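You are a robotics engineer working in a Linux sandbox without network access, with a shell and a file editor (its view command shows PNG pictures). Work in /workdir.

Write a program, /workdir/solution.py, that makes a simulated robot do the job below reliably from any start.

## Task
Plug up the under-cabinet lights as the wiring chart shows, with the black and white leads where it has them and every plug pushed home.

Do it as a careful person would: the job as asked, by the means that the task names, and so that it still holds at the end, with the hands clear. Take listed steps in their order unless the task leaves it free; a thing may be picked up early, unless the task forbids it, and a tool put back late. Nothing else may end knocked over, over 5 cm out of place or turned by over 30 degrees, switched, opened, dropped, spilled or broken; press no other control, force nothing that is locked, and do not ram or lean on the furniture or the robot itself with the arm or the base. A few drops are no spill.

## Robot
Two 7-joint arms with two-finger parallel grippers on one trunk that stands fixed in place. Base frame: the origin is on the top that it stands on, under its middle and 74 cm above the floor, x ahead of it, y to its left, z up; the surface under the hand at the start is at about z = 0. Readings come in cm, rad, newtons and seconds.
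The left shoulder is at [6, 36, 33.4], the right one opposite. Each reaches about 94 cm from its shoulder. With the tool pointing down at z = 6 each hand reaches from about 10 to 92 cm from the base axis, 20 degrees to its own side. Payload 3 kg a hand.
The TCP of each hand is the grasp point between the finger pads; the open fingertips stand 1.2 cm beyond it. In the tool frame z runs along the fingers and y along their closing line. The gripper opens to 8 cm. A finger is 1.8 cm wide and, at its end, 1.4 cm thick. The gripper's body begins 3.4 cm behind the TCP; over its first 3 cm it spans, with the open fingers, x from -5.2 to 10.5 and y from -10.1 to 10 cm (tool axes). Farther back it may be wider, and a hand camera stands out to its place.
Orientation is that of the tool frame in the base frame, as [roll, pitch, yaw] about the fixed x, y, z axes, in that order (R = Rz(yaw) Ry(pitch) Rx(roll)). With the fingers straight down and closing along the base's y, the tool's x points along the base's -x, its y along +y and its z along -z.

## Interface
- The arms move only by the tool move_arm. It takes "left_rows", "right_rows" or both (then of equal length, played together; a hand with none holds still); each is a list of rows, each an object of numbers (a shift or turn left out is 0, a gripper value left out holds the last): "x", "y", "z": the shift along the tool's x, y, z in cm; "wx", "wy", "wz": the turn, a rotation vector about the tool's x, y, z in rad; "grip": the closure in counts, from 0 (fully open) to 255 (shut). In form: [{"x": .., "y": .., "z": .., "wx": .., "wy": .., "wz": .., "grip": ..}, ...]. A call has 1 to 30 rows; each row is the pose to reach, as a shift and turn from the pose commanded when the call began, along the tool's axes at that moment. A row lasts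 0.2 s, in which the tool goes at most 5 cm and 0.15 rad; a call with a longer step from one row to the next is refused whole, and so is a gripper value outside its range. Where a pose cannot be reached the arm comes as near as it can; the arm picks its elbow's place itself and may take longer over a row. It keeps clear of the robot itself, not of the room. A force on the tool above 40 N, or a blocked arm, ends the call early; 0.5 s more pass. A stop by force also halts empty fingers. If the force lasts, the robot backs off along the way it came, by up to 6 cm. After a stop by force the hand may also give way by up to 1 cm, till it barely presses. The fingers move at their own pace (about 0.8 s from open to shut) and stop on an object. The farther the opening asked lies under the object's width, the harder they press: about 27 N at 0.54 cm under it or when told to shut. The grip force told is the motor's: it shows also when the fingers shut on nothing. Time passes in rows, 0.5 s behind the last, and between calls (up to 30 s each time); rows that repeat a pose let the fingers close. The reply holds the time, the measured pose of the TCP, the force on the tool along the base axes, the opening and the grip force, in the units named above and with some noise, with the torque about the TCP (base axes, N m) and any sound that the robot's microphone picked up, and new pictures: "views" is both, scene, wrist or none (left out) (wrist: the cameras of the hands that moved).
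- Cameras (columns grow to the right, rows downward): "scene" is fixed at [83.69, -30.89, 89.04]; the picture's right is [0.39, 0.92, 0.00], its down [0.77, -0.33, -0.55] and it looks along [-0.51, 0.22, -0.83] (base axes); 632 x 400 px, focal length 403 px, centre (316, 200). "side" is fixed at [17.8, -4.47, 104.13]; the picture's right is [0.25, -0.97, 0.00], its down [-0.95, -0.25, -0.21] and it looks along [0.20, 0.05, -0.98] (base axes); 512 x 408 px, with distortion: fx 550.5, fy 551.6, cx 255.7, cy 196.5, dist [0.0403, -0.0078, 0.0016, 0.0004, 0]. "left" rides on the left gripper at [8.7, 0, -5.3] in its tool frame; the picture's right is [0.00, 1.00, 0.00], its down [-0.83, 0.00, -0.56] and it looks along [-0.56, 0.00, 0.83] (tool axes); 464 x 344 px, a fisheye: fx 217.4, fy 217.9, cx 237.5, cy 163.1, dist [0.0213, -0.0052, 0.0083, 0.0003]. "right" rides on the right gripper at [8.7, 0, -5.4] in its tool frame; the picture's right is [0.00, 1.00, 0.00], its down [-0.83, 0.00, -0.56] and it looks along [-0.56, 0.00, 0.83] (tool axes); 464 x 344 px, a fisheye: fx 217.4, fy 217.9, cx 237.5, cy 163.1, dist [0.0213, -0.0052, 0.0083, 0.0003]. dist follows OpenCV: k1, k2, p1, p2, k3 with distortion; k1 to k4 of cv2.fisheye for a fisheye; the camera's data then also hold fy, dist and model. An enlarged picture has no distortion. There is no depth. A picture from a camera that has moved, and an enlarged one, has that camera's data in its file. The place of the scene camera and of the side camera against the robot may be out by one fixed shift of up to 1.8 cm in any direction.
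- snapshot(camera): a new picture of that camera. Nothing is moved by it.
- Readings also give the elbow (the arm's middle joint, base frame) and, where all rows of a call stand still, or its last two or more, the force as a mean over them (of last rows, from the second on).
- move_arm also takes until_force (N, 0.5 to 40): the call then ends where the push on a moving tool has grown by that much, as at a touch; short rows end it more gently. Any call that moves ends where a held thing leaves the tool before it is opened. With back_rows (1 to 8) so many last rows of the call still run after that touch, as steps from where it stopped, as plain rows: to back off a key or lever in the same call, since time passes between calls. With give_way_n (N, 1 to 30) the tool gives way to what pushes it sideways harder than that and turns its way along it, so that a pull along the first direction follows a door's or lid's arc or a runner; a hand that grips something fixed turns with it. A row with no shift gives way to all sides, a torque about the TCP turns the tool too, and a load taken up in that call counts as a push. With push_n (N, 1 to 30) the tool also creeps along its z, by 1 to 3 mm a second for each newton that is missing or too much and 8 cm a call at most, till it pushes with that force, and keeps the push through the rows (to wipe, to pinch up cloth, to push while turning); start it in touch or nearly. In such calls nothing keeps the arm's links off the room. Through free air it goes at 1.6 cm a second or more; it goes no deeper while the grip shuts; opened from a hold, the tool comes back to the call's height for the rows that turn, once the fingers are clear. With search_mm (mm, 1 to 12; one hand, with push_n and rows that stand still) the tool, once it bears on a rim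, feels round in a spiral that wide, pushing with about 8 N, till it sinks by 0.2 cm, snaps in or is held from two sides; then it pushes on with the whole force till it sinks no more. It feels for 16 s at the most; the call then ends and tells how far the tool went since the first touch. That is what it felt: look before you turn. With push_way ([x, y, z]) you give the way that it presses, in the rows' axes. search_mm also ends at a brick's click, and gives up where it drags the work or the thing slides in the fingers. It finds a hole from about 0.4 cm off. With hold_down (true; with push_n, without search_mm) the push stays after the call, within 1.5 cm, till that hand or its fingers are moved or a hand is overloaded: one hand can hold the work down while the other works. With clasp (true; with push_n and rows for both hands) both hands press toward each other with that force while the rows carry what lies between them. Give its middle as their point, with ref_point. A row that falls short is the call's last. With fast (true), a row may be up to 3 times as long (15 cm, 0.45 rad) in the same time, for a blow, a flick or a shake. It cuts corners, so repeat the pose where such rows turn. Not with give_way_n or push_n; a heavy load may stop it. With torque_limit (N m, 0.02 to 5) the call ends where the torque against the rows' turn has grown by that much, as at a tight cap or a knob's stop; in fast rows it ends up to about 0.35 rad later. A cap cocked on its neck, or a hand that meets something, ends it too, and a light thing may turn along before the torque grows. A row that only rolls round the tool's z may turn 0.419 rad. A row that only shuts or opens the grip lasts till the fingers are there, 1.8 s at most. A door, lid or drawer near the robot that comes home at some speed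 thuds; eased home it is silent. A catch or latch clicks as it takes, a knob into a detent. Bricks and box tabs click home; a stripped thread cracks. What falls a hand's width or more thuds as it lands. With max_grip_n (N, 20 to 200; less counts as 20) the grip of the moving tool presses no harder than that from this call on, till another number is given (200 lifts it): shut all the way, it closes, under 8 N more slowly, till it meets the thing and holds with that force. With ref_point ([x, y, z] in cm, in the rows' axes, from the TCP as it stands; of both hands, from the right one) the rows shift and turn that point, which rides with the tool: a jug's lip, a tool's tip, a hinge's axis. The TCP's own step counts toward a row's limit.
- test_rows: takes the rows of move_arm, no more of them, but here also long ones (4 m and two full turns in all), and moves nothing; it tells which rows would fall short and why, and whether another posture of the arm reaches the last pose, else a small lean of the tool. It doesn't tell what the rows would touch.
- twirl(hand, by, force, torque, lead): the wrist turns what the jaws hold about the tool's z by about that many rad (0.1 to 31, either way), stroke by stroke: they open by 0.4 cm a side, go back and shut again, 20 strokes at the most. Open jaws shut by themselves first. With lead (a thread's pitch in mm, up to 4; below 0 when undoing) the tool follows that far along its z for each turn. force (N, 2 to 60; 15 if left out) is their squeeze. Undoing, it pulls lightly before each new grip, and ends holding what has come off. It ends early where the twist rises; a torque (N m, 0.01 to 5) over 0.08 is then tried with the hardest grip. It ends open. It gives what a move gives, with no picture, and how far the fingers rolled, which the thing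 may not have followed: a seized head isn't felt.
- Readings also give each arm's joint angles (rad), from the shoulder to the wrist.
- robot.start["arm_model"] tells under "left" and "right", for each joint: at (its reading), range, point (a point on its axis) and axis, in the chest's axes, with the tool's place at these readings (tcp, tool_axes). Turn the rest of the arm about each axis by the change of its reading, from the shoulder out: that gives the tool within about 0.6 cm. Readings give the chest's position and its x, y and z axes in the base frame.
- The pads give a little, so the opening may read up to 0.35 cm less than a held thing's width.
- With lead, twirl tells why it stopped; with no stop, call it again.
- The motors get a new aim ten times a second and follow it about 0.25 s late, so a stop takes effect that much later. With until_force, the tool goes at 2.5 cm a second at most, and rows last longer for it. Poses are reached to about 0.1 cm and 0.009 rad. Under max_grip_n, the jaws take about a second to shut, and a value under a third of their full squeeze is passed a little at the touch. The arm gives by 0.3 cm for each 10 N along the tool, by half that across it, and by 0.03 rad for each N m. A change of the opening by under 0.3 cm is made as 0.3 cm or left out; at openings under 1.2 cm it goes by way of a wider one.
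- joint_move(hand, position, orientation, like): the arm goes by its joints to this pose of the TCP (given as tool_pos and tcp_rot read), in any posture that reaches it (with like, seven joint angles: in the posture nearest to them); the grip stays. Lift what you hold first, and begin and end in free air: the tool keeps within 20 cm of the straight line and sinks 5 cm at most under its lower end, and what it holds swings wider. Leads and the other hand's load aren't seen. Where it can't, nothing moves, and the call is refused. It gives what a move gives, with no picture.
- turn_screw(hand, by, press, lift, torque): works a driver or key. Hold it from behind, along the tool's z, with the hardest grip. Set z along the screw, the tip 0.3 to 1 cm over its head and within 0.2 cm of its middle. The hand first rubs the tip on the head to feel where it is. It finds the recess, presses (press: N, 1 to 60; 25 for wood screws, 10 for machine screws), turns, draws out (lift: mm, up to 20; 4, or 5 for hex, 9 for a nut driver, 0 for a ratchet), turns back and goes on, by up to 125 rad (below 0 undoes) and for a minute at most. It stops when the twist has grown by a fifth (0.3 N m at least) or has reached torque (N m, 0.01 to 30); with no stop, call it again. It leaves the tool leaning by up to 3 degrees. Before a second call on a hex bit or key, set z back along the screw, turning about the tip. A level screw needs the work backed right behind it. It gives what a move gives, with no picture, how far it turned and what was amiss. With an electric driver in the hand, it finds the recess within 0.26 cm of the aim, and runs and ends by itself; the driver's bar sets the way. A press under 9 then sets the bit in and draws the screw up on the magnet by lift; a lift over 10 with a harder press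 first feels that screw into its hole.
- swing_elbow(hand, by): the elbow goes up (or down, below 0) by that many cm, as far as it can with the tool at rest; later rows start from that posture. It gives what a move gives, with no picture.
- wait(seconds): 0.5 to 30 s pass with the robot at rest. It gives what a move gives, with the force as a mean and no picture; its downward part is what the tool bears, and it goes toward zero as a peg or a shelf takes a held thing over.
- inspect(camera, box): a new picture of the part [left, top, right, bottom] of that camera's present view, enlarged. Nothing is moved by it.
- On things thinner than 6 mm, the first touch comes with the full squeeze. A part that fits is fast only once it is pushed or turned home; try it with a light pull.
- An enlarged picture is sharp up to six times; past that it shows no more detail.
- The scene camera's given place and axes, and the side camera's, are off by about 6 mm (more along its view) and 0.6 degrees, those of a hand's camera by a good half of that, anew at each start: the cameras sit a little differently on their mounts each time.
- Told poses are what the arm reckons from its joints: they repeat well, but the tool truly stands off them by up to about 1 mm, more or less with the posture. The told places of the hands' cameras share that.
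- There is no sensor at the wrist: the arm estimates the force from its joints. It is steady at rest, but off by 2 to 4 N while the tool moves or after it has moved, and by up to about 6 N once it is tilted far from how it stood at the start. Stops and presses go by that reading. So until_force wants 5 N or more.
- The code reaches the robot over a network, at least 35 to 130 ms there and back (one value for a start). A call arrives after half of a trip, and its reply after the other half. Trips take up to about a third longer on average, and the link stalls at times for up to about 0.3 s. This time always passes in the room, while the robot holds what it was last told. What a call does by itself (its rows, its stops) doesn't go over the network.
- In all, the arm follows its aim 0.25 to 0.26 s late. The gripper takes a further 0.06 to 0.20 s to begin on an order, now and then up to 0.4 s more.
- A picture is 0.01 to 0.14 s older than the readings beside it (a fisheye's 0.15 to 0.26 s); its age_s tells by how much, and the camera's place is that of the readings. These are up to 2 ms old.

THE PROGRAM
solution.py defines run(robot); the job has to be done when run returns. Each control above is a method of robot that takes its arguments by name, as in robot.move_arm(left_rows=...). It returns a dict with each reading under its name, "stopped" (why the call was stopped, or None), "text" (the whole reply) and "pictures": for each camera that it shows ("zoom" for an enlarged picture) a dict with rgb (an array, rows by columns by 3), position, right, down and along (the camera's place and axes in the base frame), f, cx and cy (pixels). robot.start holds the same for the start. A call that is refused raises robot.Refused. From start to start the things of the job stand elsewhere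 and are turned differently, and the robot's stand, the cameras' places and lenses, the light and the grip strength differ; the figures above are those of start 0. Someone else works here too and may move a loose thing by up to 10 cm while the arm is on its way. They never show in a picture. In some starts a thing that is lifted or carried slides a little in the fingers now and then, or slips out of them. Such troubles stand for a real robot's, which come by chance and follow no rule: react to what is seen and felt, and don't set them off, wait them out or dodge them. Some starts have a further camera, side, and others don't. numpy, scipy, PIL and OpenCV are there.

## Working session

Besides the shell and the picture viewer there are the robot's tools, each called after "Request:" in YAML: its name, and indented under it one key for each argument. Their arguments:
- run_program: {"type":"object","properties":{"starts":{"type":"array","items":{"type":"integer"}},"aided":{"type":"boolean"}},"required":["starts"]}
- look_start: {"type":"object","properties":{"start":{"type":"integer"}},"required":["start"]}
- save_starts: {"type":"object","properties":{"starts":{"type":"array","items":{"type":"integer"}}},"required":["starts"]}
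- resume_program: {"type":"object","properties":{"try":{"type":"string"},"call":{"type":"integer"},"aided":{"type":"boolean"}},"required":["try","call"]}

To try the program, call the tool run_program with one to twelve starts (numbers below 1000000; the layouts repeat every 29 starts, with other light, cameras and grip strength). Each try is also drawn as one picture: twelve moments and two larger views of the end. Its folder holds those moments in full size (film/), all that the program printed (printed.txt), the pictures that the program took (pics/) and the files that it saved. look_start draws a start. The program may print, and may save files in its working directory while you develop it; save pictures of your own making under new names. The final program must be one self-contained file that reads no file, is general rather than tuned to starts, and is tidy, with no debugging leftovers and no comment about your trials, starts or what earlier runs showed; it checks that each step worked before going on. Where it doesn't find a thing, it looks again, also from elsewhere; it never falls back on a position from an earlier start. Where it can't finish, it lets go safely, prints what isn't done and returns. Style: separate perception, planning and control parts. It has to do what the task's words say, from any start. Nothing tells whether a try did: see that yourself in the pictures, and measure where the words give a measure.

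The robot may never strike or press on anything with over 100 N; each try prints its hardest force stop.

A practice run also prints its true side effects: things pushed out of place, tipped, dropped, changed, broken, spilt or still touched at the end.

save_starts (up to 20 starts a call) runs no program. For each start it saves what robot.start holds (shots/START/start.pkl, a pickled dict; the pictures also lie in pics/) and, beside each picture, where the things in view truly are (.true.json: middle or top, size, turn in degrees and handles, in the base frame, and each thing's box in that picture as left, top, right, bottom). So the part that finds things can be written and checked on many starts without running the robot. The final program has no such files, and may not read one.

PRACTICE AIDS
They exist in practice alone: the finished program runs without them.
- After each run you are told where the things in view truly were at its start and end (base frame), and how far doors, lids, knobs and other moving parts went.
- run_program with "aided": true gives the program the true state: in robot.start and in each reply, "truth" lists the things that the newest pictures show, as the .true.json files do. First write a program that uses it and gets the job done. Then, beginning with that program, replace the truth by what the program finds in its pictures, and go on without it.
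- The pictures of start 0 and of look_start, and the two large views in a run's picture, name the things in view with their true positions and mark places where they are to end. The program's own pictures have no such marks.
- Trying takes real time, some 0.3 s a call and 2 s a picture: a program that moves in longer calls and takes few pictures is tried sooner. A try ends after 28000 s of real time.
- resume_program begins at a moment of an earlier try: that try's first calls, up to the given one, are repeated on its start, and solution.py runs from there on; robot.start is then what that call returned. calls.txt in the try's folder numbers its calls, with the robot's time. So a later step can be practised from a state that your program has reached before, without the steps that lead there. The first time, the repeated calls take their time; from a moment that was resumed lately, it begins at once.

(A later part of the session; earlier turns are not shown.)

View /workdir/dev/s0.png

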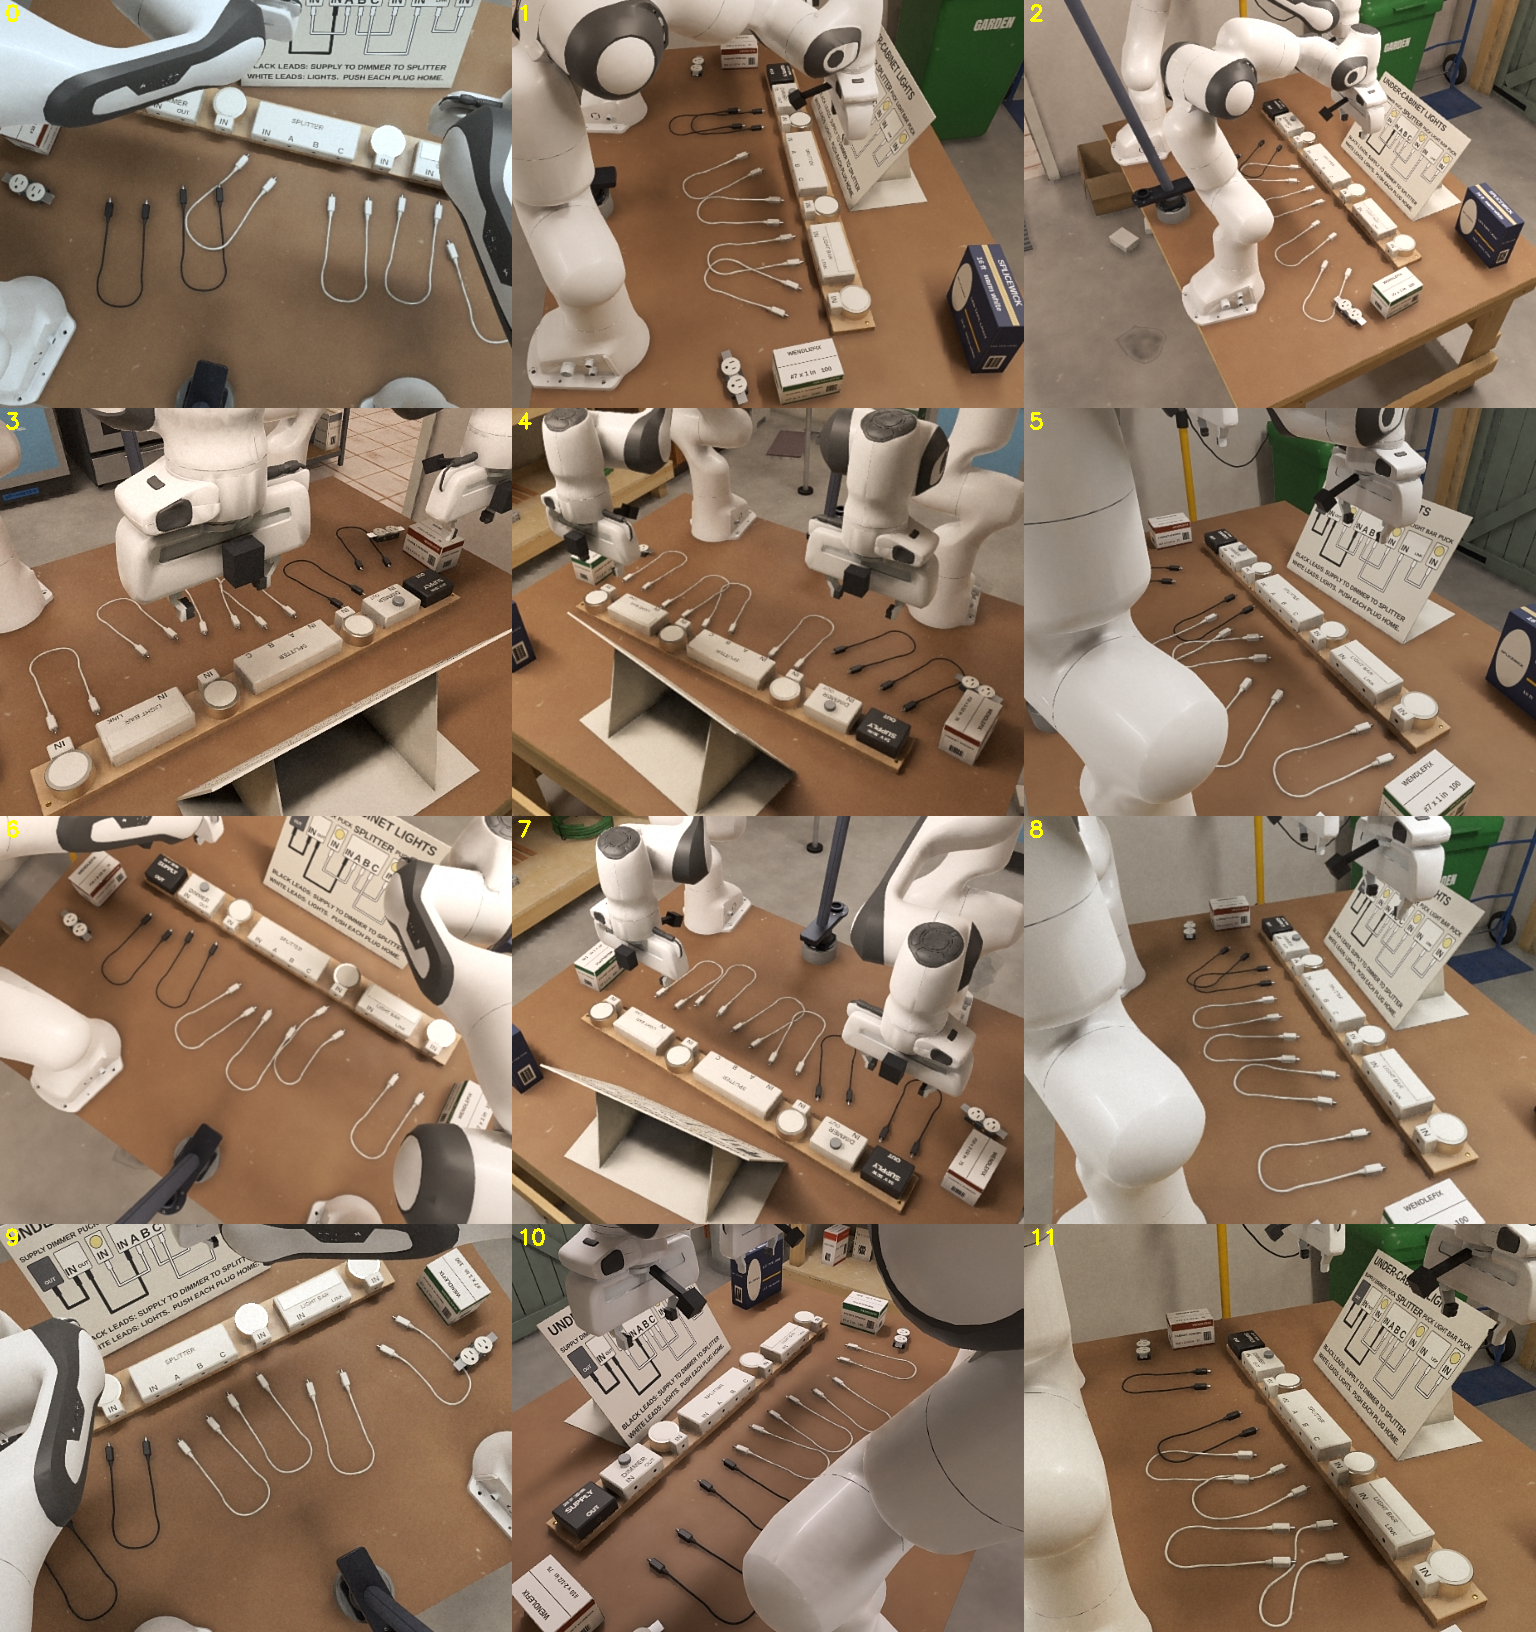

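View /workdir/dev/s1.png

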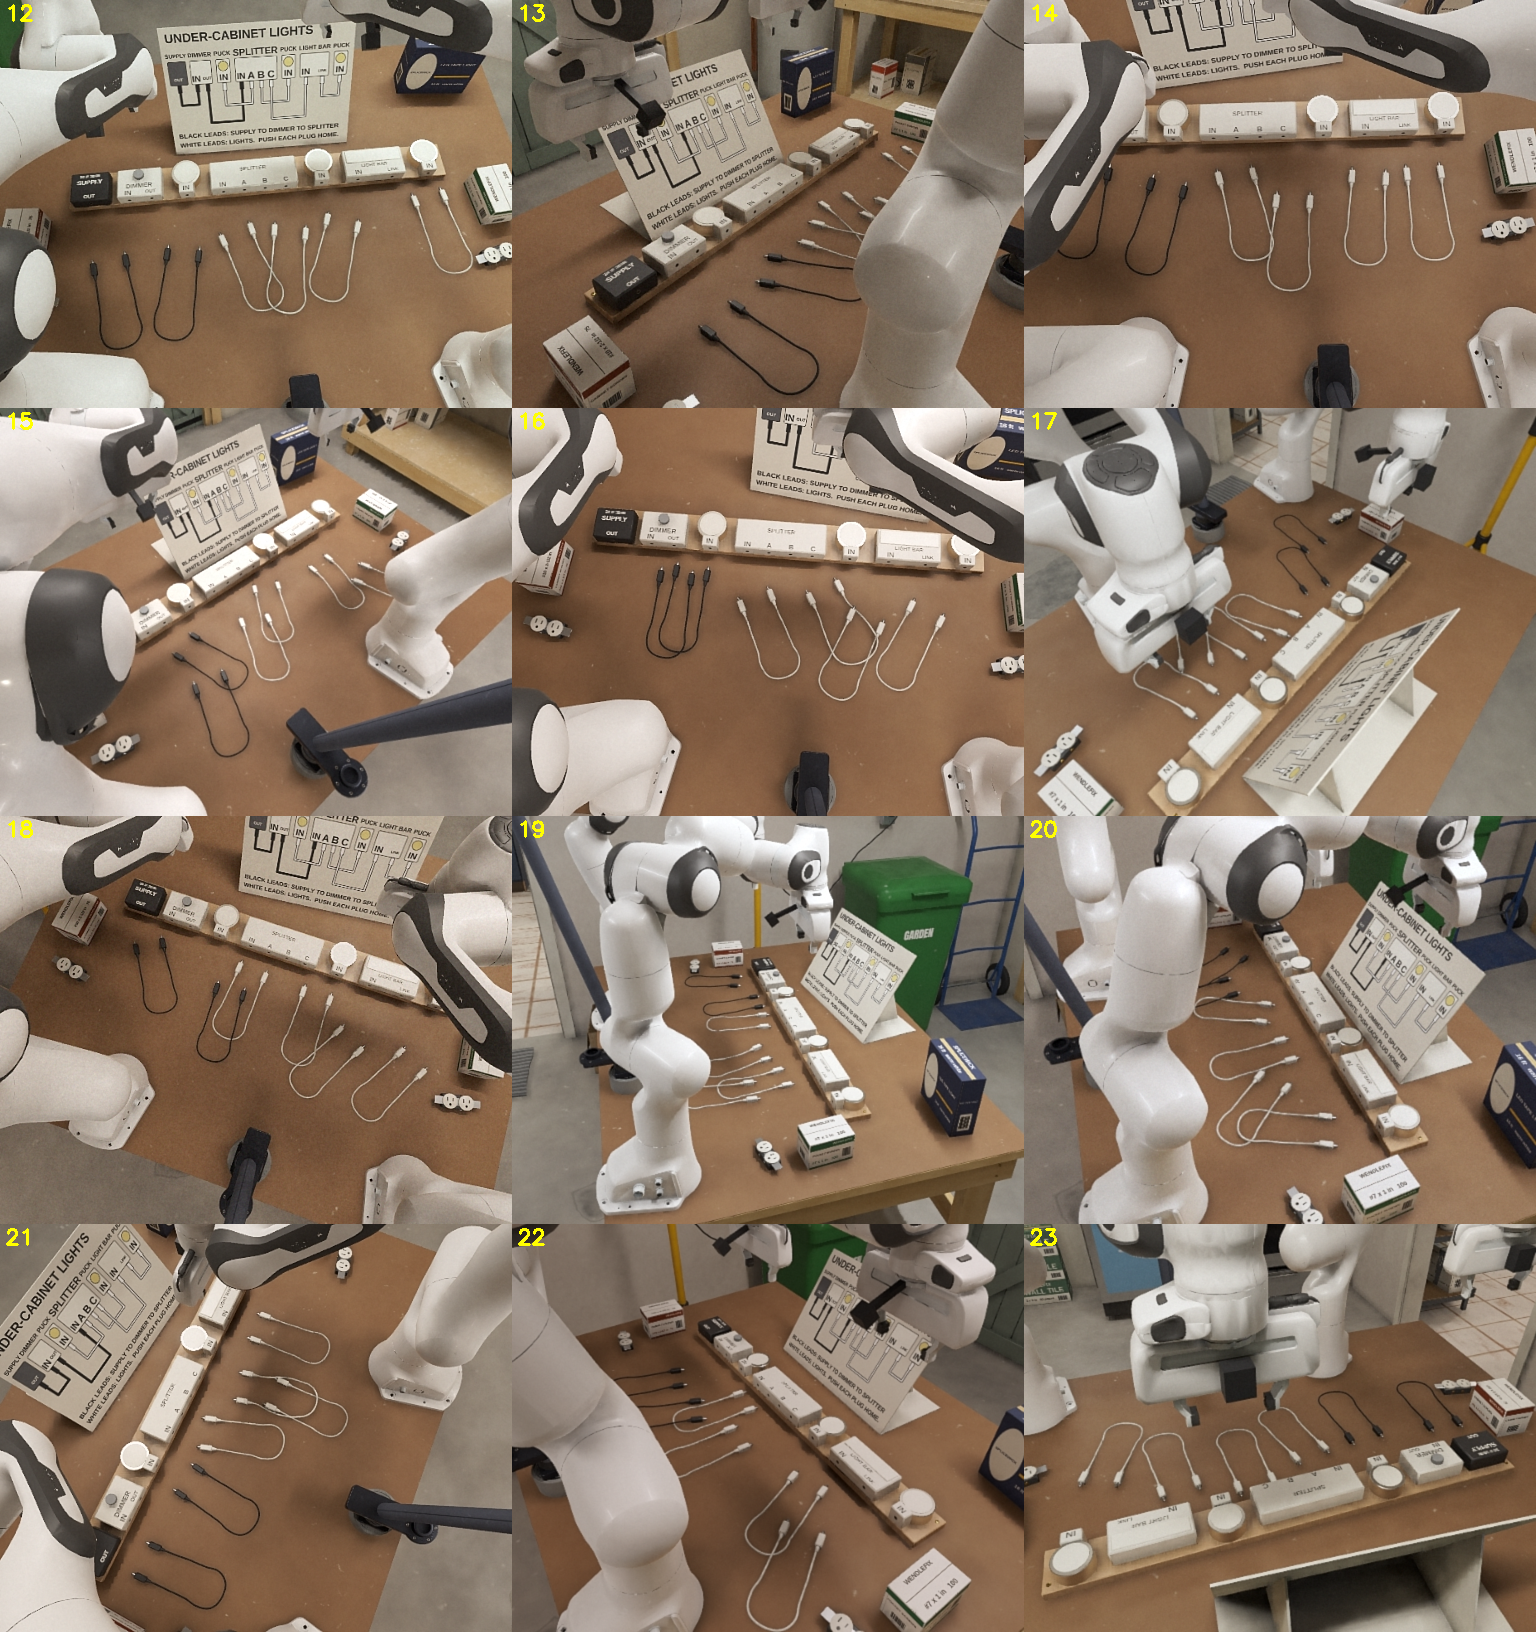

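View /workdir/dev/s2.png

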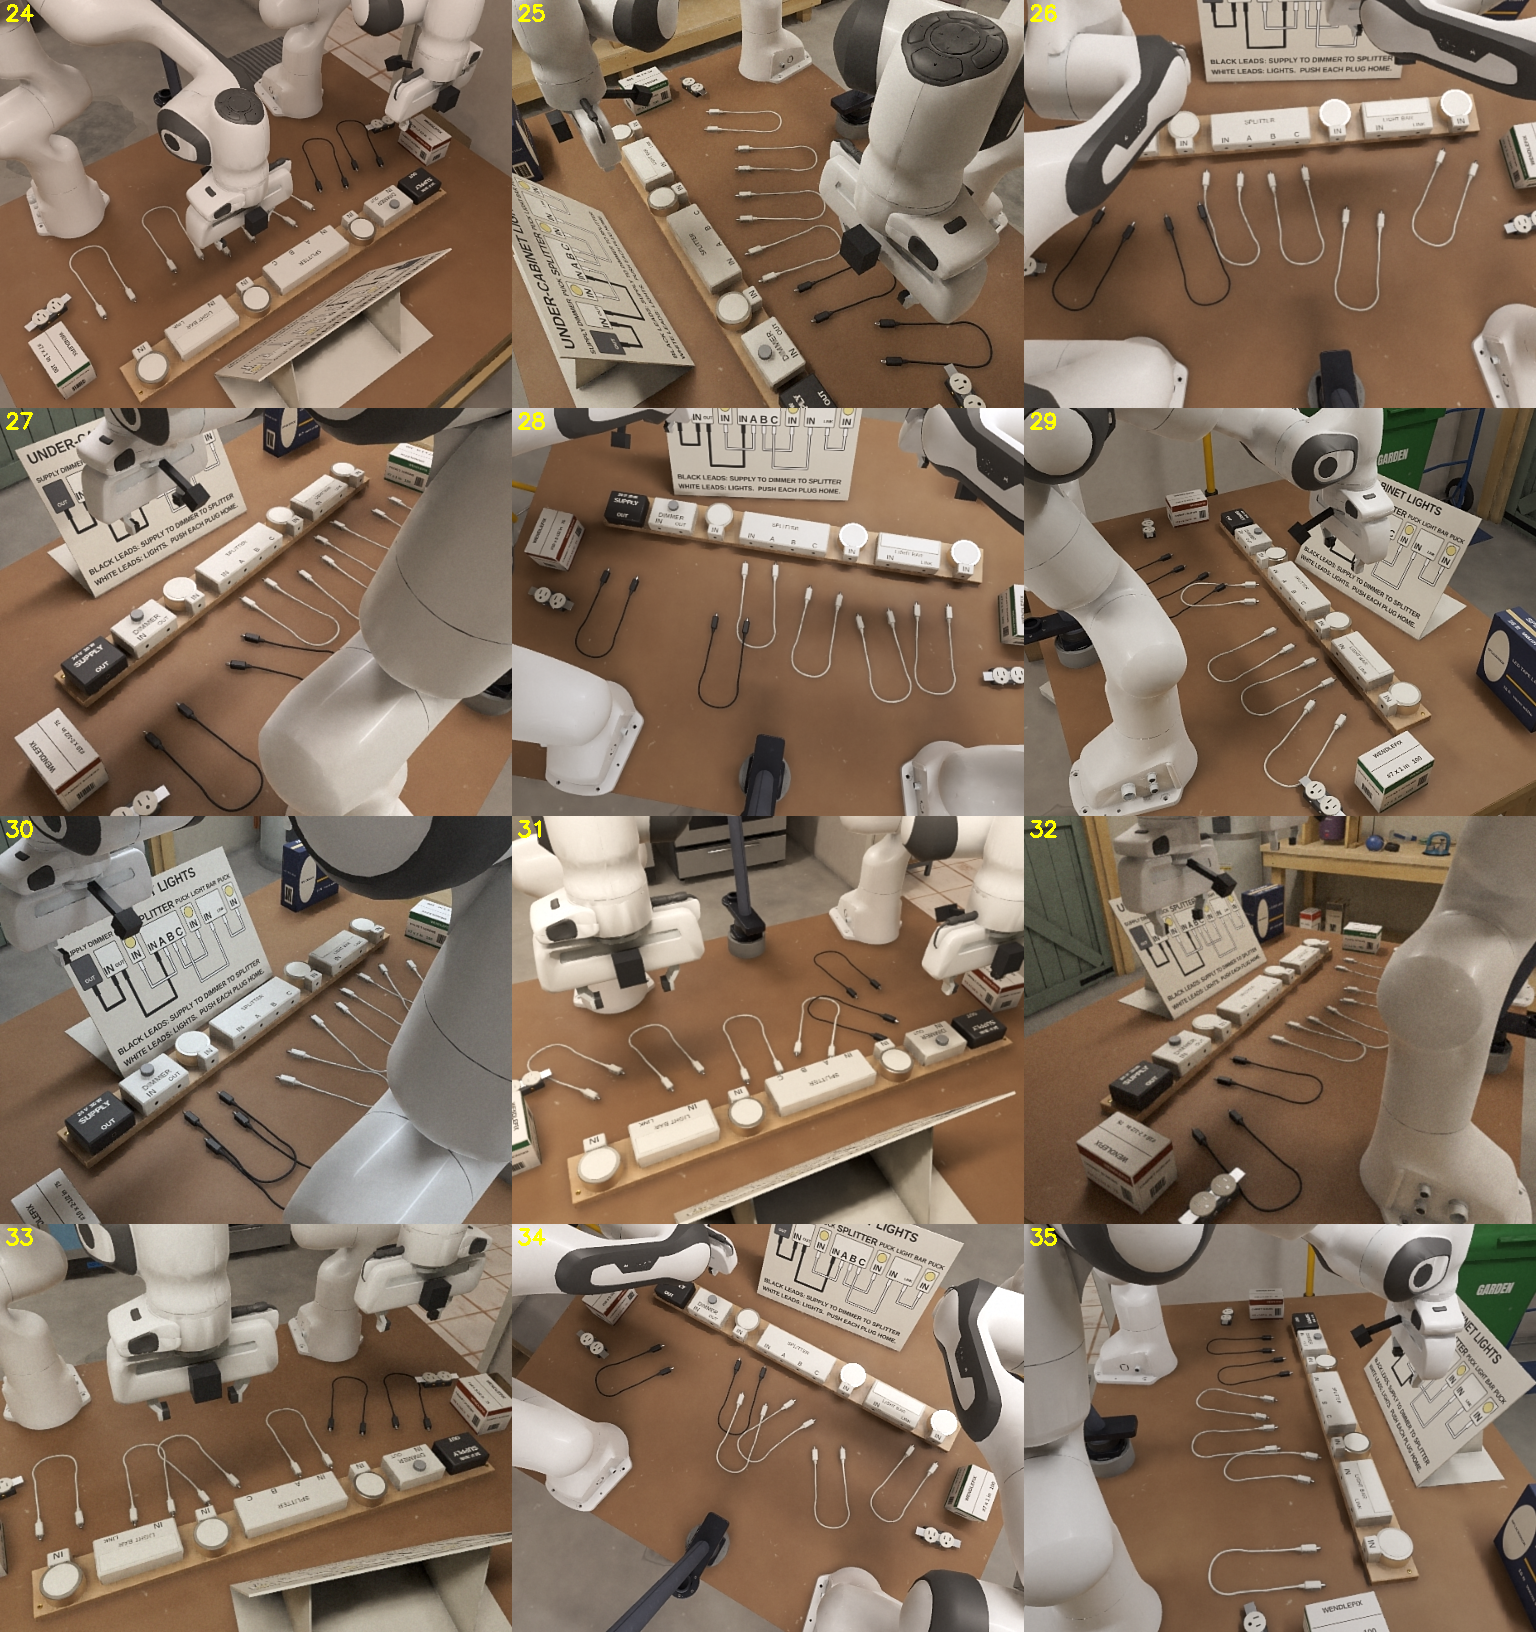

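```bash
cd /workdir; cat > dev/lib0.py <<'E'
import numpy as np, pickle, cv2, time
from scipy.spatial.transform import Rotation as Rot
def rpy(r): return Rot.from_euler('xyz',r).as_matrix()
DOWN=np.array([[-1,0,0],[0,1,0],[0,0,-1.]])
def Rz(a): return Rot.from_euler('z',a).as_matrix()
def Ry(a): return Rot.from_euler('y',a).as_matrix()
def Rx(a): return Rot.from_euler('x',a).as_matrix()
class Arm:
    def __init__(s,robot,side):
        s.r=robot; s.side=side; s.upd(robot.start); s.p=s.mp.copy(); s.R=s.mR.copy()
    def upd(s,rep):
        s.rep=rep
        s.mp=np.array(rep[s.side+'_tool_pos']); s.mR=rpy(rep[s.side+'_tcp_rot'])
        s.F=np.array(rep[s.side+'_contact_force']); s.gap=rep[s.side+'_finger_gap']
    def rows(s,p,R,step=4.0,grip=None,hold=0):
        d=s.R.T@(np.array(p)-s.p); w=Rot.from_matrix(s.R.T@R).as_rotvec()
        n=int(max(1,np.ceil(np.linalg.norm(d)/step),np.ceil(np.linalg.norm(w)/0.13)))
        rows=[]
        for k in list(range(1,n+1))+[n]*hold:
            t=k/n
            r=dict(zip(['x','y','z','wx','wy','wz'],[float(v) for v in np.r_[d*t,w*t]]))
            if grip is not None: r['grip']=grip
            rows.append(r)
        return rows
    def go(s,p,R=None,step=4.0,grip=None,hold=0,**kw):
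        if R is None: R=s.R
        rep=s.r.move_arm(**{s.side+'_rows':s.rows(p,R,step,grip,hold)},**kw)
        s.upd(rep)
        if rep['stopped']:
            s.p=s.mp.copy(); s.R=s.mR.copy(); print('STOP',rep['stopped'])
        else:
            s.p=np.array(p,float); s.R=R.copy()
        return rep
E
cat dev/lib0.py > solution.py; cat >> solution.py <<'E'
def run(robot):
    L=Arm(robot,'left');R=Arm(robot,'right')
    print(robot.start.get('truth'))
    out=[]
    def keep(rep,tag):
        for c,p in rep['pictures'].items(): out.append((tag,c,p))
    t=time.time()
    rep=R.go([40,-35,35],DOWN); print(rep['text'])
    rep=L.go([48,0,25],DOWN,views='wrist'); keep(rep,'a');print(rep['text'])
    rep=robot.inspect(camera='left',box=[100,60,380,300]); keep(rep,'chart'); print(rep['text']); print({k:v for k,v in rep['pictures']['zoom'].items() if k!='rgb'}, rep['pictures']['zoom']['rgb'].shape)
    rep=L.go([32,20,20],DOWN,views='wrist'); keep(rep,'b')
    rep=robot.inspect(camera='left',box=[0,0,464,344]); keep(rep,'full');print({k:v for k,v in rep['pictures']['zoom'].items() if k!='rgb'}, rep['pictures']['zoom']['rgb'].shape)
    rep=robot.inspect(camera='left',box=[120,60,350,240]); keep(rep,'half');print({k:v for k,v in rep['pictures']['zoom'].items() if k!='rgb'}, rep['pictures']['zoom']['rgb'].shape)
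    rep=L.go([43,20,8],DOWN,views='wrist'); keep(rep,'c')
    rep=robot.inspect(camera='left',box=[120,60,350,240]); keep(rep,'half');print({k:v for k,v in rep['pictures']['zoom'].items() if k!='rgb'}, rep['pictures']['zoom']['rgb'].shape)
    rep=L.go([29,24,6],DOWN,views='wrist'); keep(rep,'d')
    rep=robot.inspect(camera='left',box=[120,60,350,240]); keep(rep,'half');print({k:v for k,v in rep['pictures']['zoom'].items() if k!='rgb'}, rep['pictures']['zoom']['rgb'].shape)
    rep=robot.inspect(camera='side',box=[100,50,400,250]); keep(rep,'side');print({k:v for k,v in rep['pictures']['zoom'].items() if k!='rgb'}, rep['pictures']['zoom']['rgb'].shape)
    print(time.time()-t)
    pickle.dump(out,open('out.pkl','wb'))
E
```

```text
(no output)
```

Request:
run_program:
  starts: [0]
  aided: true

```text
start 0: the program ran to its end; ended at 11 s after 11 calls; force stops 0; side effects: none; picture: runs/003_start0/film.png
truly, at the start (base frame, cm): black lead middle [18.3, 21.7, 0.3]; black plug middle [28.5, 27.3, 0.7], turned -79.0 degrees; black plug middle [29.8, 20.4, 0.7], turned -79.0 degrees; black lead middle [24.9, 7.6, 0.3]; black plug middle [34.4, 14.3, 0.7], turned -73.0 degrees; black plug middle [36.5, 7.6, 0.7], turned -73.0 degrees; white lead middle [32.6, 6.9, 0.3]; white plug middle [43.9, 5.1, 0.7], turned -116.0 degrees; white plug middle [40.8, -1.2, 0.7], turned -116.0 degrees; white lead middle [29.7, -18.8, 0.3]; white plug middle [40.2, -13.6, 0.7], turned -81.0 degrees; white plug middle [41.2, -20.6, 0.7], turned -81.0 degrees; white lead middle [32.5, -30.7, 0.3]; white plug middle [43.4, -26.6, 0.7], turned -87.0 degrees; white plug middle [43.7, -33.6, 0.7], turned -87.0 degrees; white lead middle [29.3, -46.1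, 0.3]
truly, at the end (base frame, cm): black lead middle [18.3, 21.7, 0.3]; black plug middle [28.5, 27.3, 0.7], turned -79.0 degrees; black plug middle [29.8, 20.4, 0.7], turned -79.0 degrees; black lead middle [24.9, 7.6, 0.3]; black plug middle [34.4, 14.3, 0.7], turned -73.0 degrees; black plug middle [36.5, 7.6, 0.7], turned -73.0 degrees; white lead middle [32.6, 6.9, 0.3]; white plug middle [43.9, 5.1, 0.7], turned -116.0 degrees; white plug middle [40.8, -1.2, 0.7], turned -116.0 degrees; white lead middle [29.7, -18.8, 0.3]; white plug middle [40.2, -13.6, 0.7], turned -81.0 degrees; white plug middle [41.2, -20.6, 0.7], turned -81.0 degrees; white lead middle [32.5, -30.7, 0.3]; white plug middle [43.4, -26.6, 0.7], turned -87.0 degrees; white plug middle [43.7, -33.6, 0.7], turned -87.0 degrees; white lead middle [29.3, -46.1, 0.3]
, -36.49, 63.21]
right joints allow a turn about the tool's z of: [2.967, -4.712]
chest position: [0.02, -0.0, 33.42]
chest axes: [[1.0, 0.0, 0.0], [0.0, 1.0, 0.0], [0.0, 0.0, 1.0]]
time: 2.4
left_tool_pos: [48.02, -0.03, 24.95]
left_tcp_rot: [-3.142, 0.0, 3.14]
left_contact_force: [0.2, 1.0, 1.7]
left_moment: [0.04, 0.04, 0.04]
left_finger_gap: 8.0
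left_grip_force: 0.1
left_joint angles: [0.541, 0.115, 0.169, 2.152, -0.024, 0.878, 0.724]
left_elbow: [15.32, 28.81, 63.9]
right_tool_pos: [40.03, -35.0, 34.96]
right_tcp_rot: [3.141, 0.0, 3.142]
right_contact_force: [0.6, -0.6, -0.1]
right_moment: [0.13, 0.05, 0.02]
right_finger_gap: 8.0
right_grip_force: 0.0
right_joint angles: [0.031, -0.675, -0.002, 2.651, -0.002, 1.166, 0.03]
right_elbow: [-7.3, -36.39, 63.2]
left joints allow a turn about the tool's z of: [4.363, -1.222]
chest position: [0.02, -0.0, 33.42]
chest axes: [[1.0, 0.0, 0.0], [0.0, 1.0, 0.0], [0.0, 0.0, 1.0]]
1.22 times; it has an f, cx and cy of its own
{'position': array([3.934e+01, 3.000e-02, 3.022e+01]), 'right': array([ 2.e-03,  1.e+00, -5.e-04]), 'down': array([ 0.8271, -0.0014,  0.5621]), 'along': array([ 0.5621, -0.0016, -0.8271]), 'f': 265.6, 'cx': 226.1, 'cy': 197.5, 'age_s': 0.18} (464, 464, 3)
{'position': array([23.29, 20.13, 25.18]), 'right': array([ 4.0e-04,  1.0e+00, -3.2e-03]), 'down': array([0.826 , 0.0015, 0.5635]), 'along': array([ 0.5635, -0.0028, -0.826 ]), 'f': 108.2, 'cx': 231.8, 'cy': 231.8, 'age_s': 0.19} (464, 464, 3)
{'position': array([23.29, 20.13, 25.17]), 'right': array([ 3.0e-04,  1.0e+00, -2.3e-03]), 'down': array([0.8265, 0.0011, 0.5629]), 'along': array([ 0.5629, -0.002 , -0.8265]), 'f': 367.6, 'cx': 238.1, 'cy': 261.2, 'age_s': 0.18} (464, 464, 3)
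{'position': array([34.41, 20.08, 13.2 ]), 'right': array([ 4.e-04,  1.e+00, -0.e+00]), 'down': array([ 8.277e-01, -3.000e-04,  5.613e-01]), 'along': array([ 5.613e-01, -4.000e-04, -8.277e-01]), 'f': 367.6, 'cx': 238.1, 'cy': 261.2, 'age_s': 0.181} (464, 464, 3)
{'position': array([20.42, 24.  , 11.14]), 'right': array([-3.e-04,  1.e+00,  3.e-03]), 'down': array([ 0.8258, -0.0014,  0.564 ]), 'along': array([ 0.564 ,  0.0026, -0.8258]), 'f': 367.6, 'cx': 238.1, 'cy': 261.2, 'age_s': 0.198} (464, 464, 3)
{'position': array([ 17.8 ,  -4.47, 104.13]), 'right': array([ 0.2542, -0.9672,  0.    ]), 'down': array([-0.9461, -0.2486, -0.2077]), 'along': array([ 0.2009,  0.0528, -0.9782]), 'f': 942.2, 'cx': 265.7, 'cy': 284.1, 'age_s': 0.032} (410, 512, 3)
12.379796981811523
```

```bash
cd /workdir; ls -R runs/003_start0; cat runs/003_start0/calls.txt; head -c 3000 runs/003_start0/printed.txt; cat > dev/tile.py <<'E'
import sys,cv2,numpy as np
def tile(ims,n=3,labels=None):
    ims=[i.copy() for i in ims]
    if labels:
        for i,l in zip(ims,labels): cv2.putText(i,str(l),(5,18),0,0.55,(0,255,255),1)
    H=max(i.shape[0] for i in ims);W=max(i.shape[1] for i in ims)
    ims=[cv2.copyMakeBorder(i,0,H-i.shape[0],0,W-i.shape[1],0) for i in ims]
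    while len(ims)%n: ims.append(np.zeros_like(ims[0]))
    return np.vstack([np.hstack(ims[k:k+n]) for k in range(0,len(ims),n)])
if __name__=='__main__':
    fs=sys.argv[3:]
    cv2.imwrite(sys.argv[1],tile([cv2.imread(f) for f in fs],int(sys.argv[2]),[f.split('/')[-1] for f in fs]))
E
python3 dev/tile.py dev/t.png 4 runs/003_start0/pics/*.png
```

```text
runs/003_start0:
calls.txt
film
film.png
out.pkl
pics
printed.txt
solution.py

runs/003_start0/film:
00_0s.png
01_0s.png
02_0s.png
03_6s.png
04_6s.png
05_6s.png
06_6s.png
07_6s.png
08_6s.png
09_11s.png
10_11s.png
11_11s.png

runs/003_start0/pics:
000_left.json
000_left.png
000_right.json
000_right.png
000_scene.json
000_scene.png
000_side.json
000_side.png
002_left.json
002_left.png
003_zoom.json
003_zoom.png
004_left.json
004_left.png
005_zoom.json
005_zoom.png
006_zoom.json
006_zoom.png
007_left.json
007_left.png
009_zoom.json
009_zoom.png
010_left.json
010_left.png
011_zoom.json
011_zoom.png
012_zoom.json
012_zoom.png
1 1.0 s move_arm
2 2.4 s move_arm
3 2.4 s inspect
4 4.4 s move_arm
5 4.5 s inspect
6 4.6 s inspect
7 6.2 s move_arm
8 6.3 s inspect
9 10.6 s move_arm
10 10.7 s inspect
11 10.8 s inspect
[{'name': 'black lead', 'centre': [18.3, 21.7, 0.3], 'corners': [[12.0, 23.5, 0.2], [13.2, 17.4, 0.2], [27.5, 19.9, 0.7], [26.1, 26.8, 0.7]], 'top_z': 0.7}, {'name': 'black plug', 'centre': [28.5, 27.3, 0.7], 'size': [1.3, 1.3, 4.8], 'yaw': -79.0, 'tilt': 90, 'foot_top_z': [0.0, 1.3]}, {'name': 'black plug', 'centre': [29.8, 20.4, 0.7], 'size': [1.3, 1.3, 4.8], 'yaw': -79.0, 'tilt': 90, 'foot_top_z': [0.0, 1.3]}, {'name': 'black lead', 'centre': [24.9, 7.6, 0.3], 'corners': [[18.5, 8.8, 0.2], [20.3, 2.9, 0.2], [34.2, 6.9, 0.7], [32.1, 13.5, 0.7]], 'top_z': 0.7}, {'name': 'black plug', 'centre': [34.4, 14.3, 0.7], 'size':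 [1.3, 1.3, 4.8], 'yaw': -73.0, 'tilt': 90, 'foot_top_z': [0.0, 1.3]}, {'name': 'black plug', 'centre': [36.5, 7.6, 0.7], 'size': [1.3, 1.3, 4.8], 'yaw': -73.0, 'tilt': 90, 'foot_top_z': [0.0, 1.3]}, {'name': 'white lead', 'centre': [32.6, 6.9, 0.3], 'corners': [[26.4, 5.6, 0.5], [38.6, -0.1, 0.7], [41.7, 6.2, 0.7], [29.8, 12.5, 0.2]], 'top_z': 0.7}, {'name': 'white plug', 'centre': [43.9, 5.1, 0.7], 'size': [1.3, 1.3, 4.8], 'yaw': -116.0, 'tilt': 90, 'foot_top_z': [0.0, 1.3]}, {'name': 'white plug', 'centre': [40.8, -1.2, 0.7], 'size': [1.3, 1.3, 4.8], 'yaw': -116.0, 'tilt': 90, 'foot_top_z': [0.0, 1.3]}, {'name': 'white lead', 'centre': [29.7, -18.8, 0.3], 'corners': [[23.6, -16.6, 0.2], [24.5, -22.8, 0.2], [38.9, -20.9, 0.7], [37.8, -14.0, 0.7]], 'top_z': 0.7}, {'name': 'white plug', 'centre': [40.2, -13.6, 0.7], 'size': [1.3, 1.3, 4.8], 'yaw': -81.0, 'tilt': 90, 'foot_top_z': [0.0, 1.3]}, {'name': 'white plug', 'centre': [41.2, -20.6, 0.7], 'size': [1.3, 1.3, 4.8], 'yaw': -81.0, 'tilt': 90, 'foot_top_z': [0.0, 1.3]}, {'name': 'white lead', 'centre': [32.5, -30.7, 0.3], 'corners': [[26.6, -27.9, 0.2], [26.9, -34.1, 0.2], [41.4, -33.7, 0.7], [41.0, -26.7, 0.7]], 'top_z': 0.7}, {'name': 'white plug', 'centre': [43.4, -26.6, 0.7], 'size': [1.3, 1.3, 4.8], 'yaw': -87.0, 'tilt': 90, 'foot_top_z': [0.0, 1.3]}, {'name': 'white plug', 'centre': [43.7, -33.6, 0.7], 'size': [1.3, 1.3, 4.8], 'yaw': -87.0, 'tilt': 90, 'foot_top_z': [0.0, 1.3]}, {'name': 'white lead', 'centre': [29.3, -46.1, 0.3], 'corners': [[22.8, -46.4, 0.2], [25.9, -51.8, 0.2], [38.6, -44.7, 0.7], [35.1, -38.7, 0.7]], 'top_z': 0.7}]
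time: 1.0
left_tool_pos: [55.13, 9.67, 30.11]
left_tcp_rot: [-3.138, -0.002, -3.138]
left_contact_force: [-0.2, 0.4, 0.3]
left_moment: [-0.03, 0.01, 0.01]
left_finger_gap: 8.0
left_grip_force: 0.0
left_joint angles: [0.426, 0.059, 0.066, 2.079, 0.0, 1.004, 0.496]
left_elbow: [15.01, 31.27, 64.49]
right_tool_pos: [40.0, -35.05, 34.95]
right_tcp_rot: [3.14, 0.004, 3.141]
right_contact_force: [0.9, -0.8, -0.2]
right_moment: [0.14, 0.1, 0.08]
right_finger_gap: 8.0
right_grip_force: 0.1
right_joint angles: [0.031, -0.679, -0.005, 2.655, 0.0, 1.162, 0.028]
right_elbow: [-7.41, -36.49, 63.21]
right joints allow a turn about the tool's z of: [2.967, -4.712]
chest position: [0.02, -0.0, 33.42]
chest axes: [[1.0, 0.0, 0.0], [0.0, 1.0, 0.0], [0.0, 0.0,
```

View /workdir/dev/t.png

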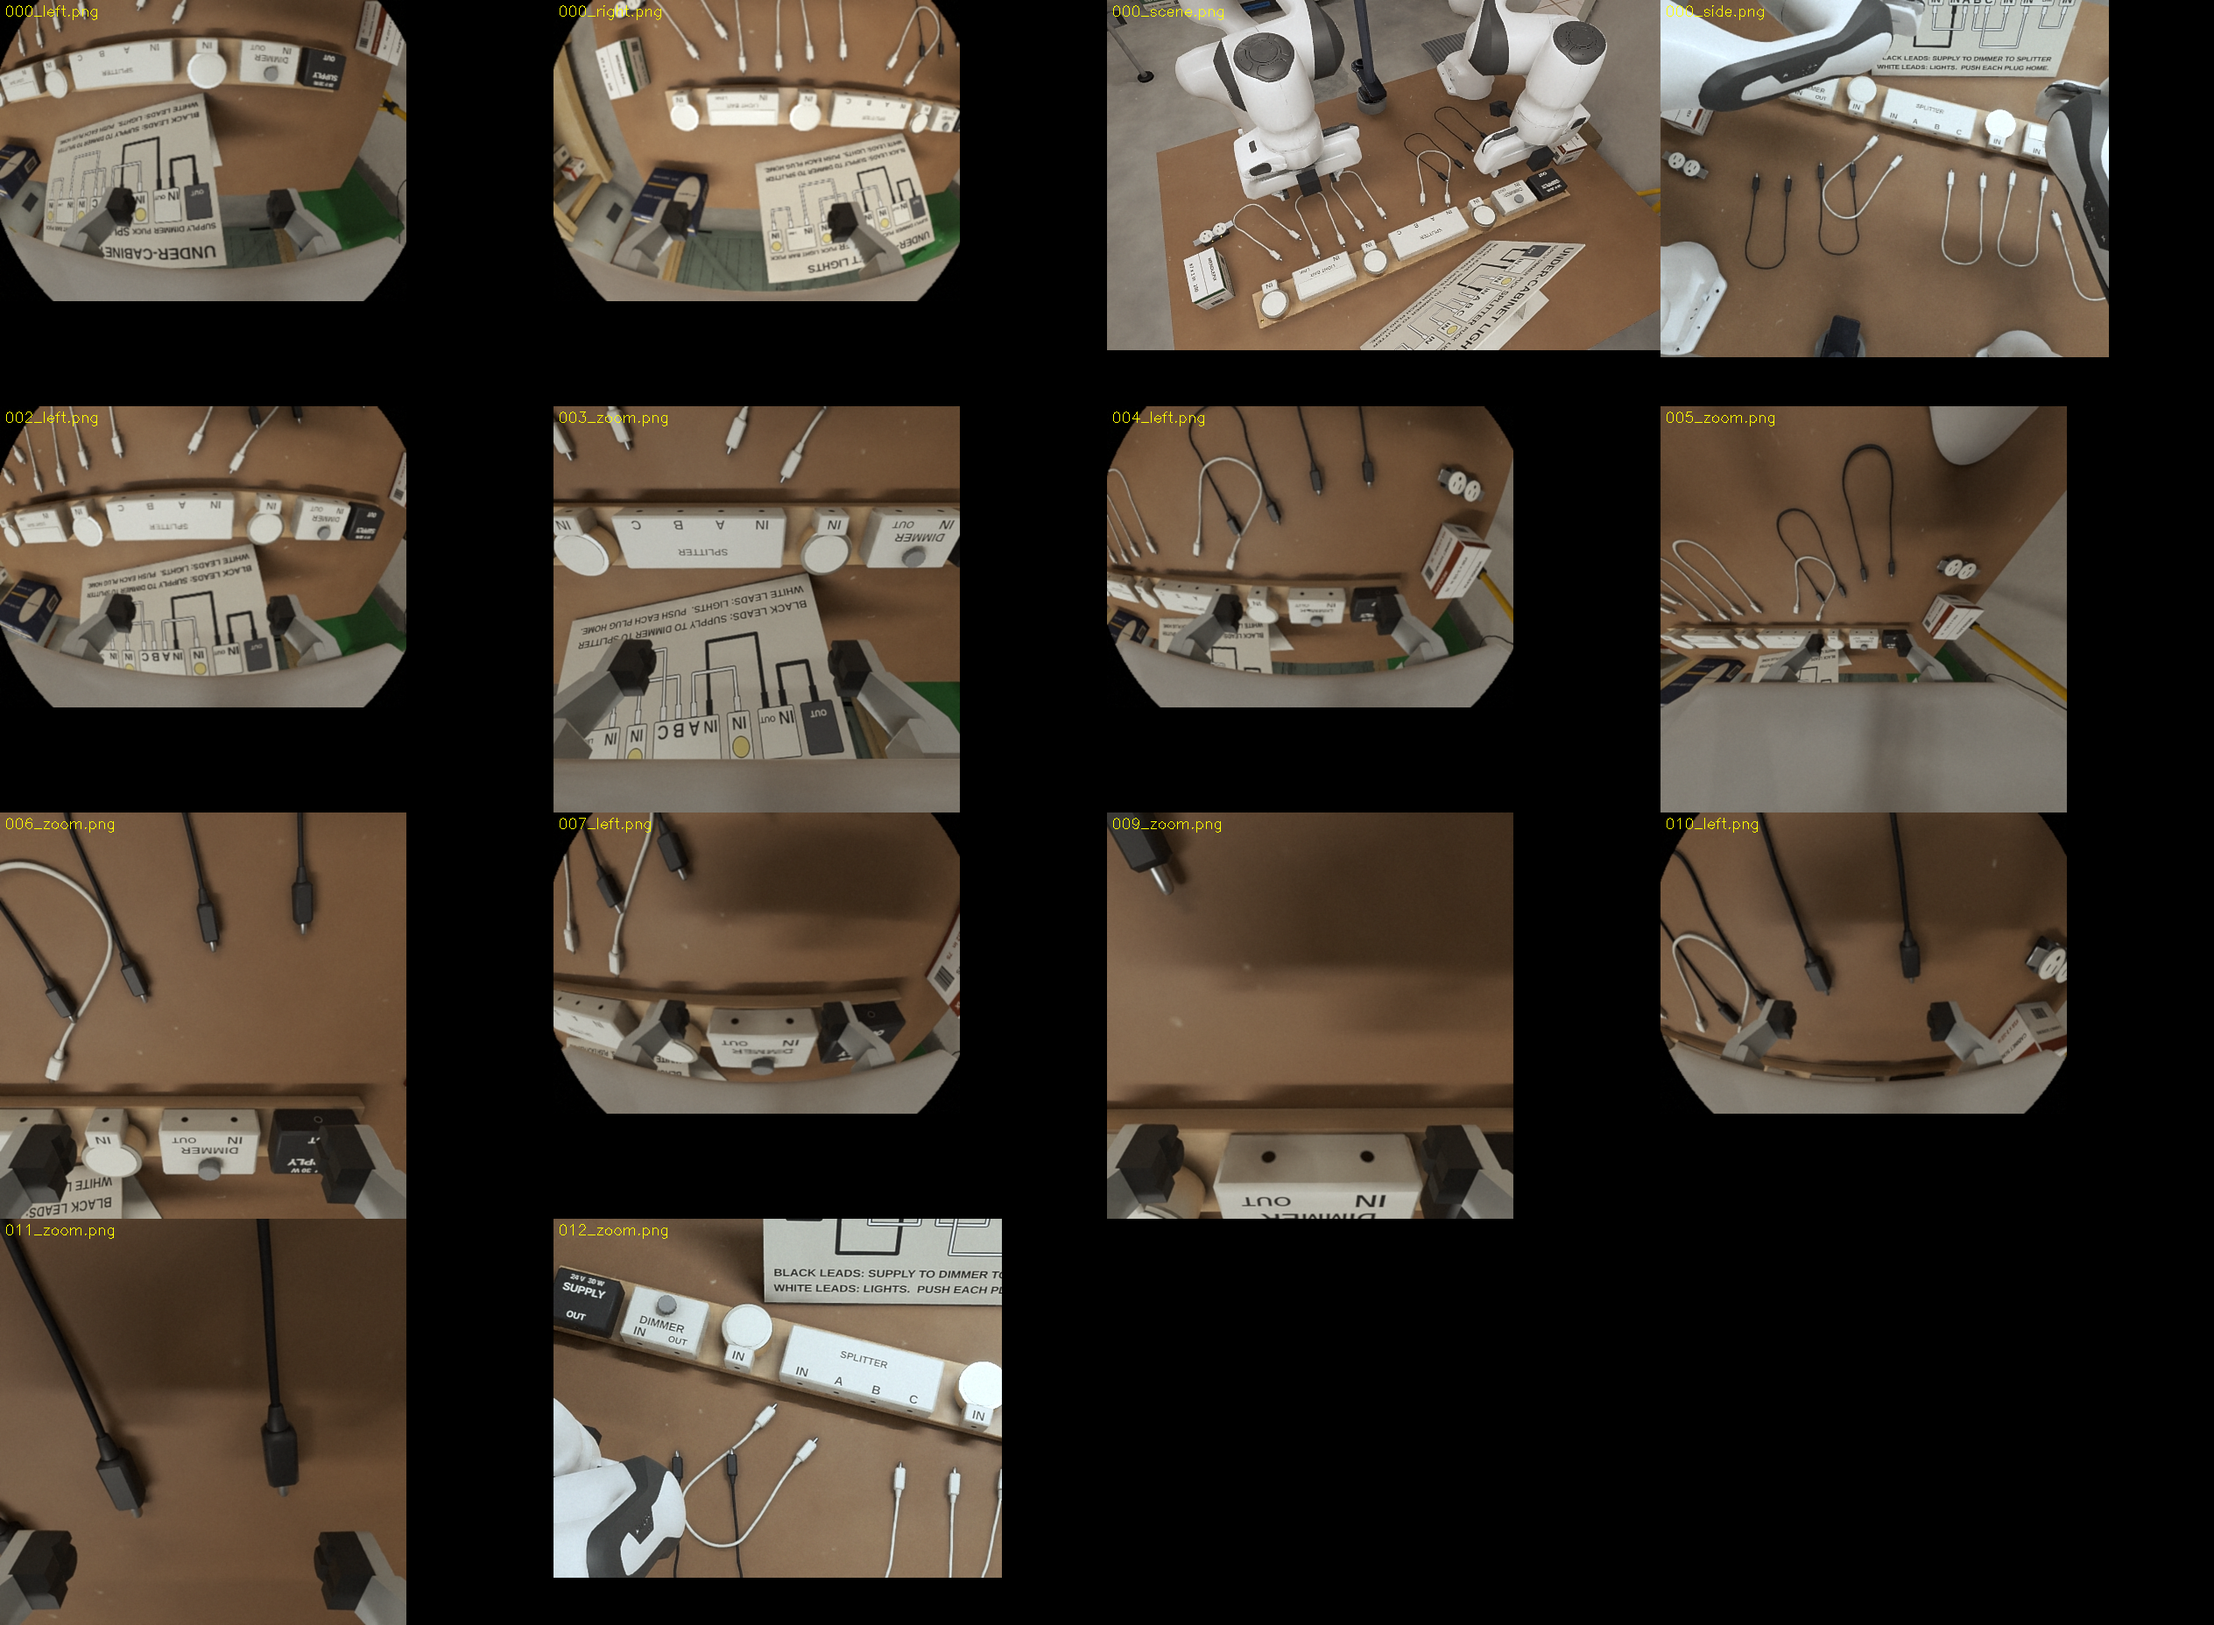

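```bash
cd /workdir; cat >> dev/lib0.py <<'E'
CAMP=np.array([8.7,0,-5.3])
def fish_px(cam,P):
    d=np.array(P)-cam['position']; x,y,z=d@cam['right'],d@cam['down'],d@cam['along']
    r=np.hypot(x,y); th=np.arctan2(r,z); k=cam['dist']
    td=th*(1+k[0]*th**2+k[1]*th**4+k[2]*th**6+k[3]*th**8)
    return np.array([cam['cx']+cam['f']*td*x/max(r,1e-9),cam['cy']+cam['fy']*td*y/max(r,1e-9)])
def look_pose(target,dist,elev,yaw):
    """tool pose so the camera axis points at target from elevation elev (rad, below horizontal), heading yaw"""
    pitch=np.radians(55.8)-elev
    R=Rz(yaw)@Ry(-pitch)@DOWN
    al=R@np.array([-0.562,0,0.827])
    c=np.array(target)-dist*al
    return c-R@CAMP,R
E
cat dev/lib0.py > solution.py; cat >> solution.py <<'E'
def run(robot):
    L=Arm(robot,'left');R=Arm(robot,'right')
    out=[]
    def zoom(A,tag,box):
        rep=robot.inspect(camera=A.side,box=box); out.append((tag,A.side,rep['pictures']['zoom'],A.mp,A.mR))
    def settle(A):
        A.upd(robot.wait(seconds=0.7))
    r=np.radians
    R.go([40,-45,35],DOWN)
    p,Q=look_pose([68,-8,12],42,r(32),r(10)); L.go(p,Q); settle(L)
    zoom(L,'chart',[130,60,345,260])
    zoom(L,'chart',[140,100,250,210])
    zoom(L,'chart',[225,100,335,210])
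    for tgt in ([50,20,2],[50,0,2]):
      for d,e,y in ((30,60,0),(30,35,0),(30,50,35),(30,50,-35),(32,88,0)):
        p,Q=look_pose(tgt,d,r(e),r(y)); L.go(p,Q); settle(L)
        zoom(L,'rail',[172,98,302,228])
    for d,e,y in ((20,88,10),(20,60,10),(22,35,-70)):
        p,Q=look_pose([29.8,20.4,.65],d,r(e),r(y)); L.go(p,Q); settle(L)
        zoom(L,'plug',[197,123,277,203])
    L.go([40,40,35],DOWN)
    for tgt in ([50,-17,2],[50,-34,2]):
      for d,e,y in ((30,60,0),(30,35,0),(30,50,35),(30,50,-35),(32,88,0)):
        p,Q=look_pose(tgt,d,r(e),r(y)); R.go(p,Q); settle(R)
        zoom(R,'rail',[172,98,302,228])
    pickle.dump(out,open('out.pkl','wb'))
E
python3 - <<'E'
exec(open('/workdir/dev/lib0.py').read())
r=np.radians
print(look_pose([68,-8,12],42,r(32),r(10))[0])
for d,e,y in ((30,60,0),(30,35,0),(30,50,35),(30,50,-35),(32,88,0)): print(look_pose([50,0,2],d,r(e),r(y))[0])
for d,e,y in ((20,88,10),(20,60,10),(22,35,-70)): print(look_pose([29.8,20.4,.65],d,r(e),r(y))[0])
E
```

```text
[ 42.87311161 -12.43054836  32.91648377]
[43.29079109  0.         22.05522914]
[35.44368564  0.         17.34077613]
[41.73489108 -5.78729157 20.58550324]
[41.73489108  5.78729157 20.58550324]
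[53.42173615  0.         24.85605551]
[33.58185745 21.06684351 11.51471693]
[28.11599702 20.10306484 12.04583974]
[27.06248772 27.92125318 11.40253036]
```

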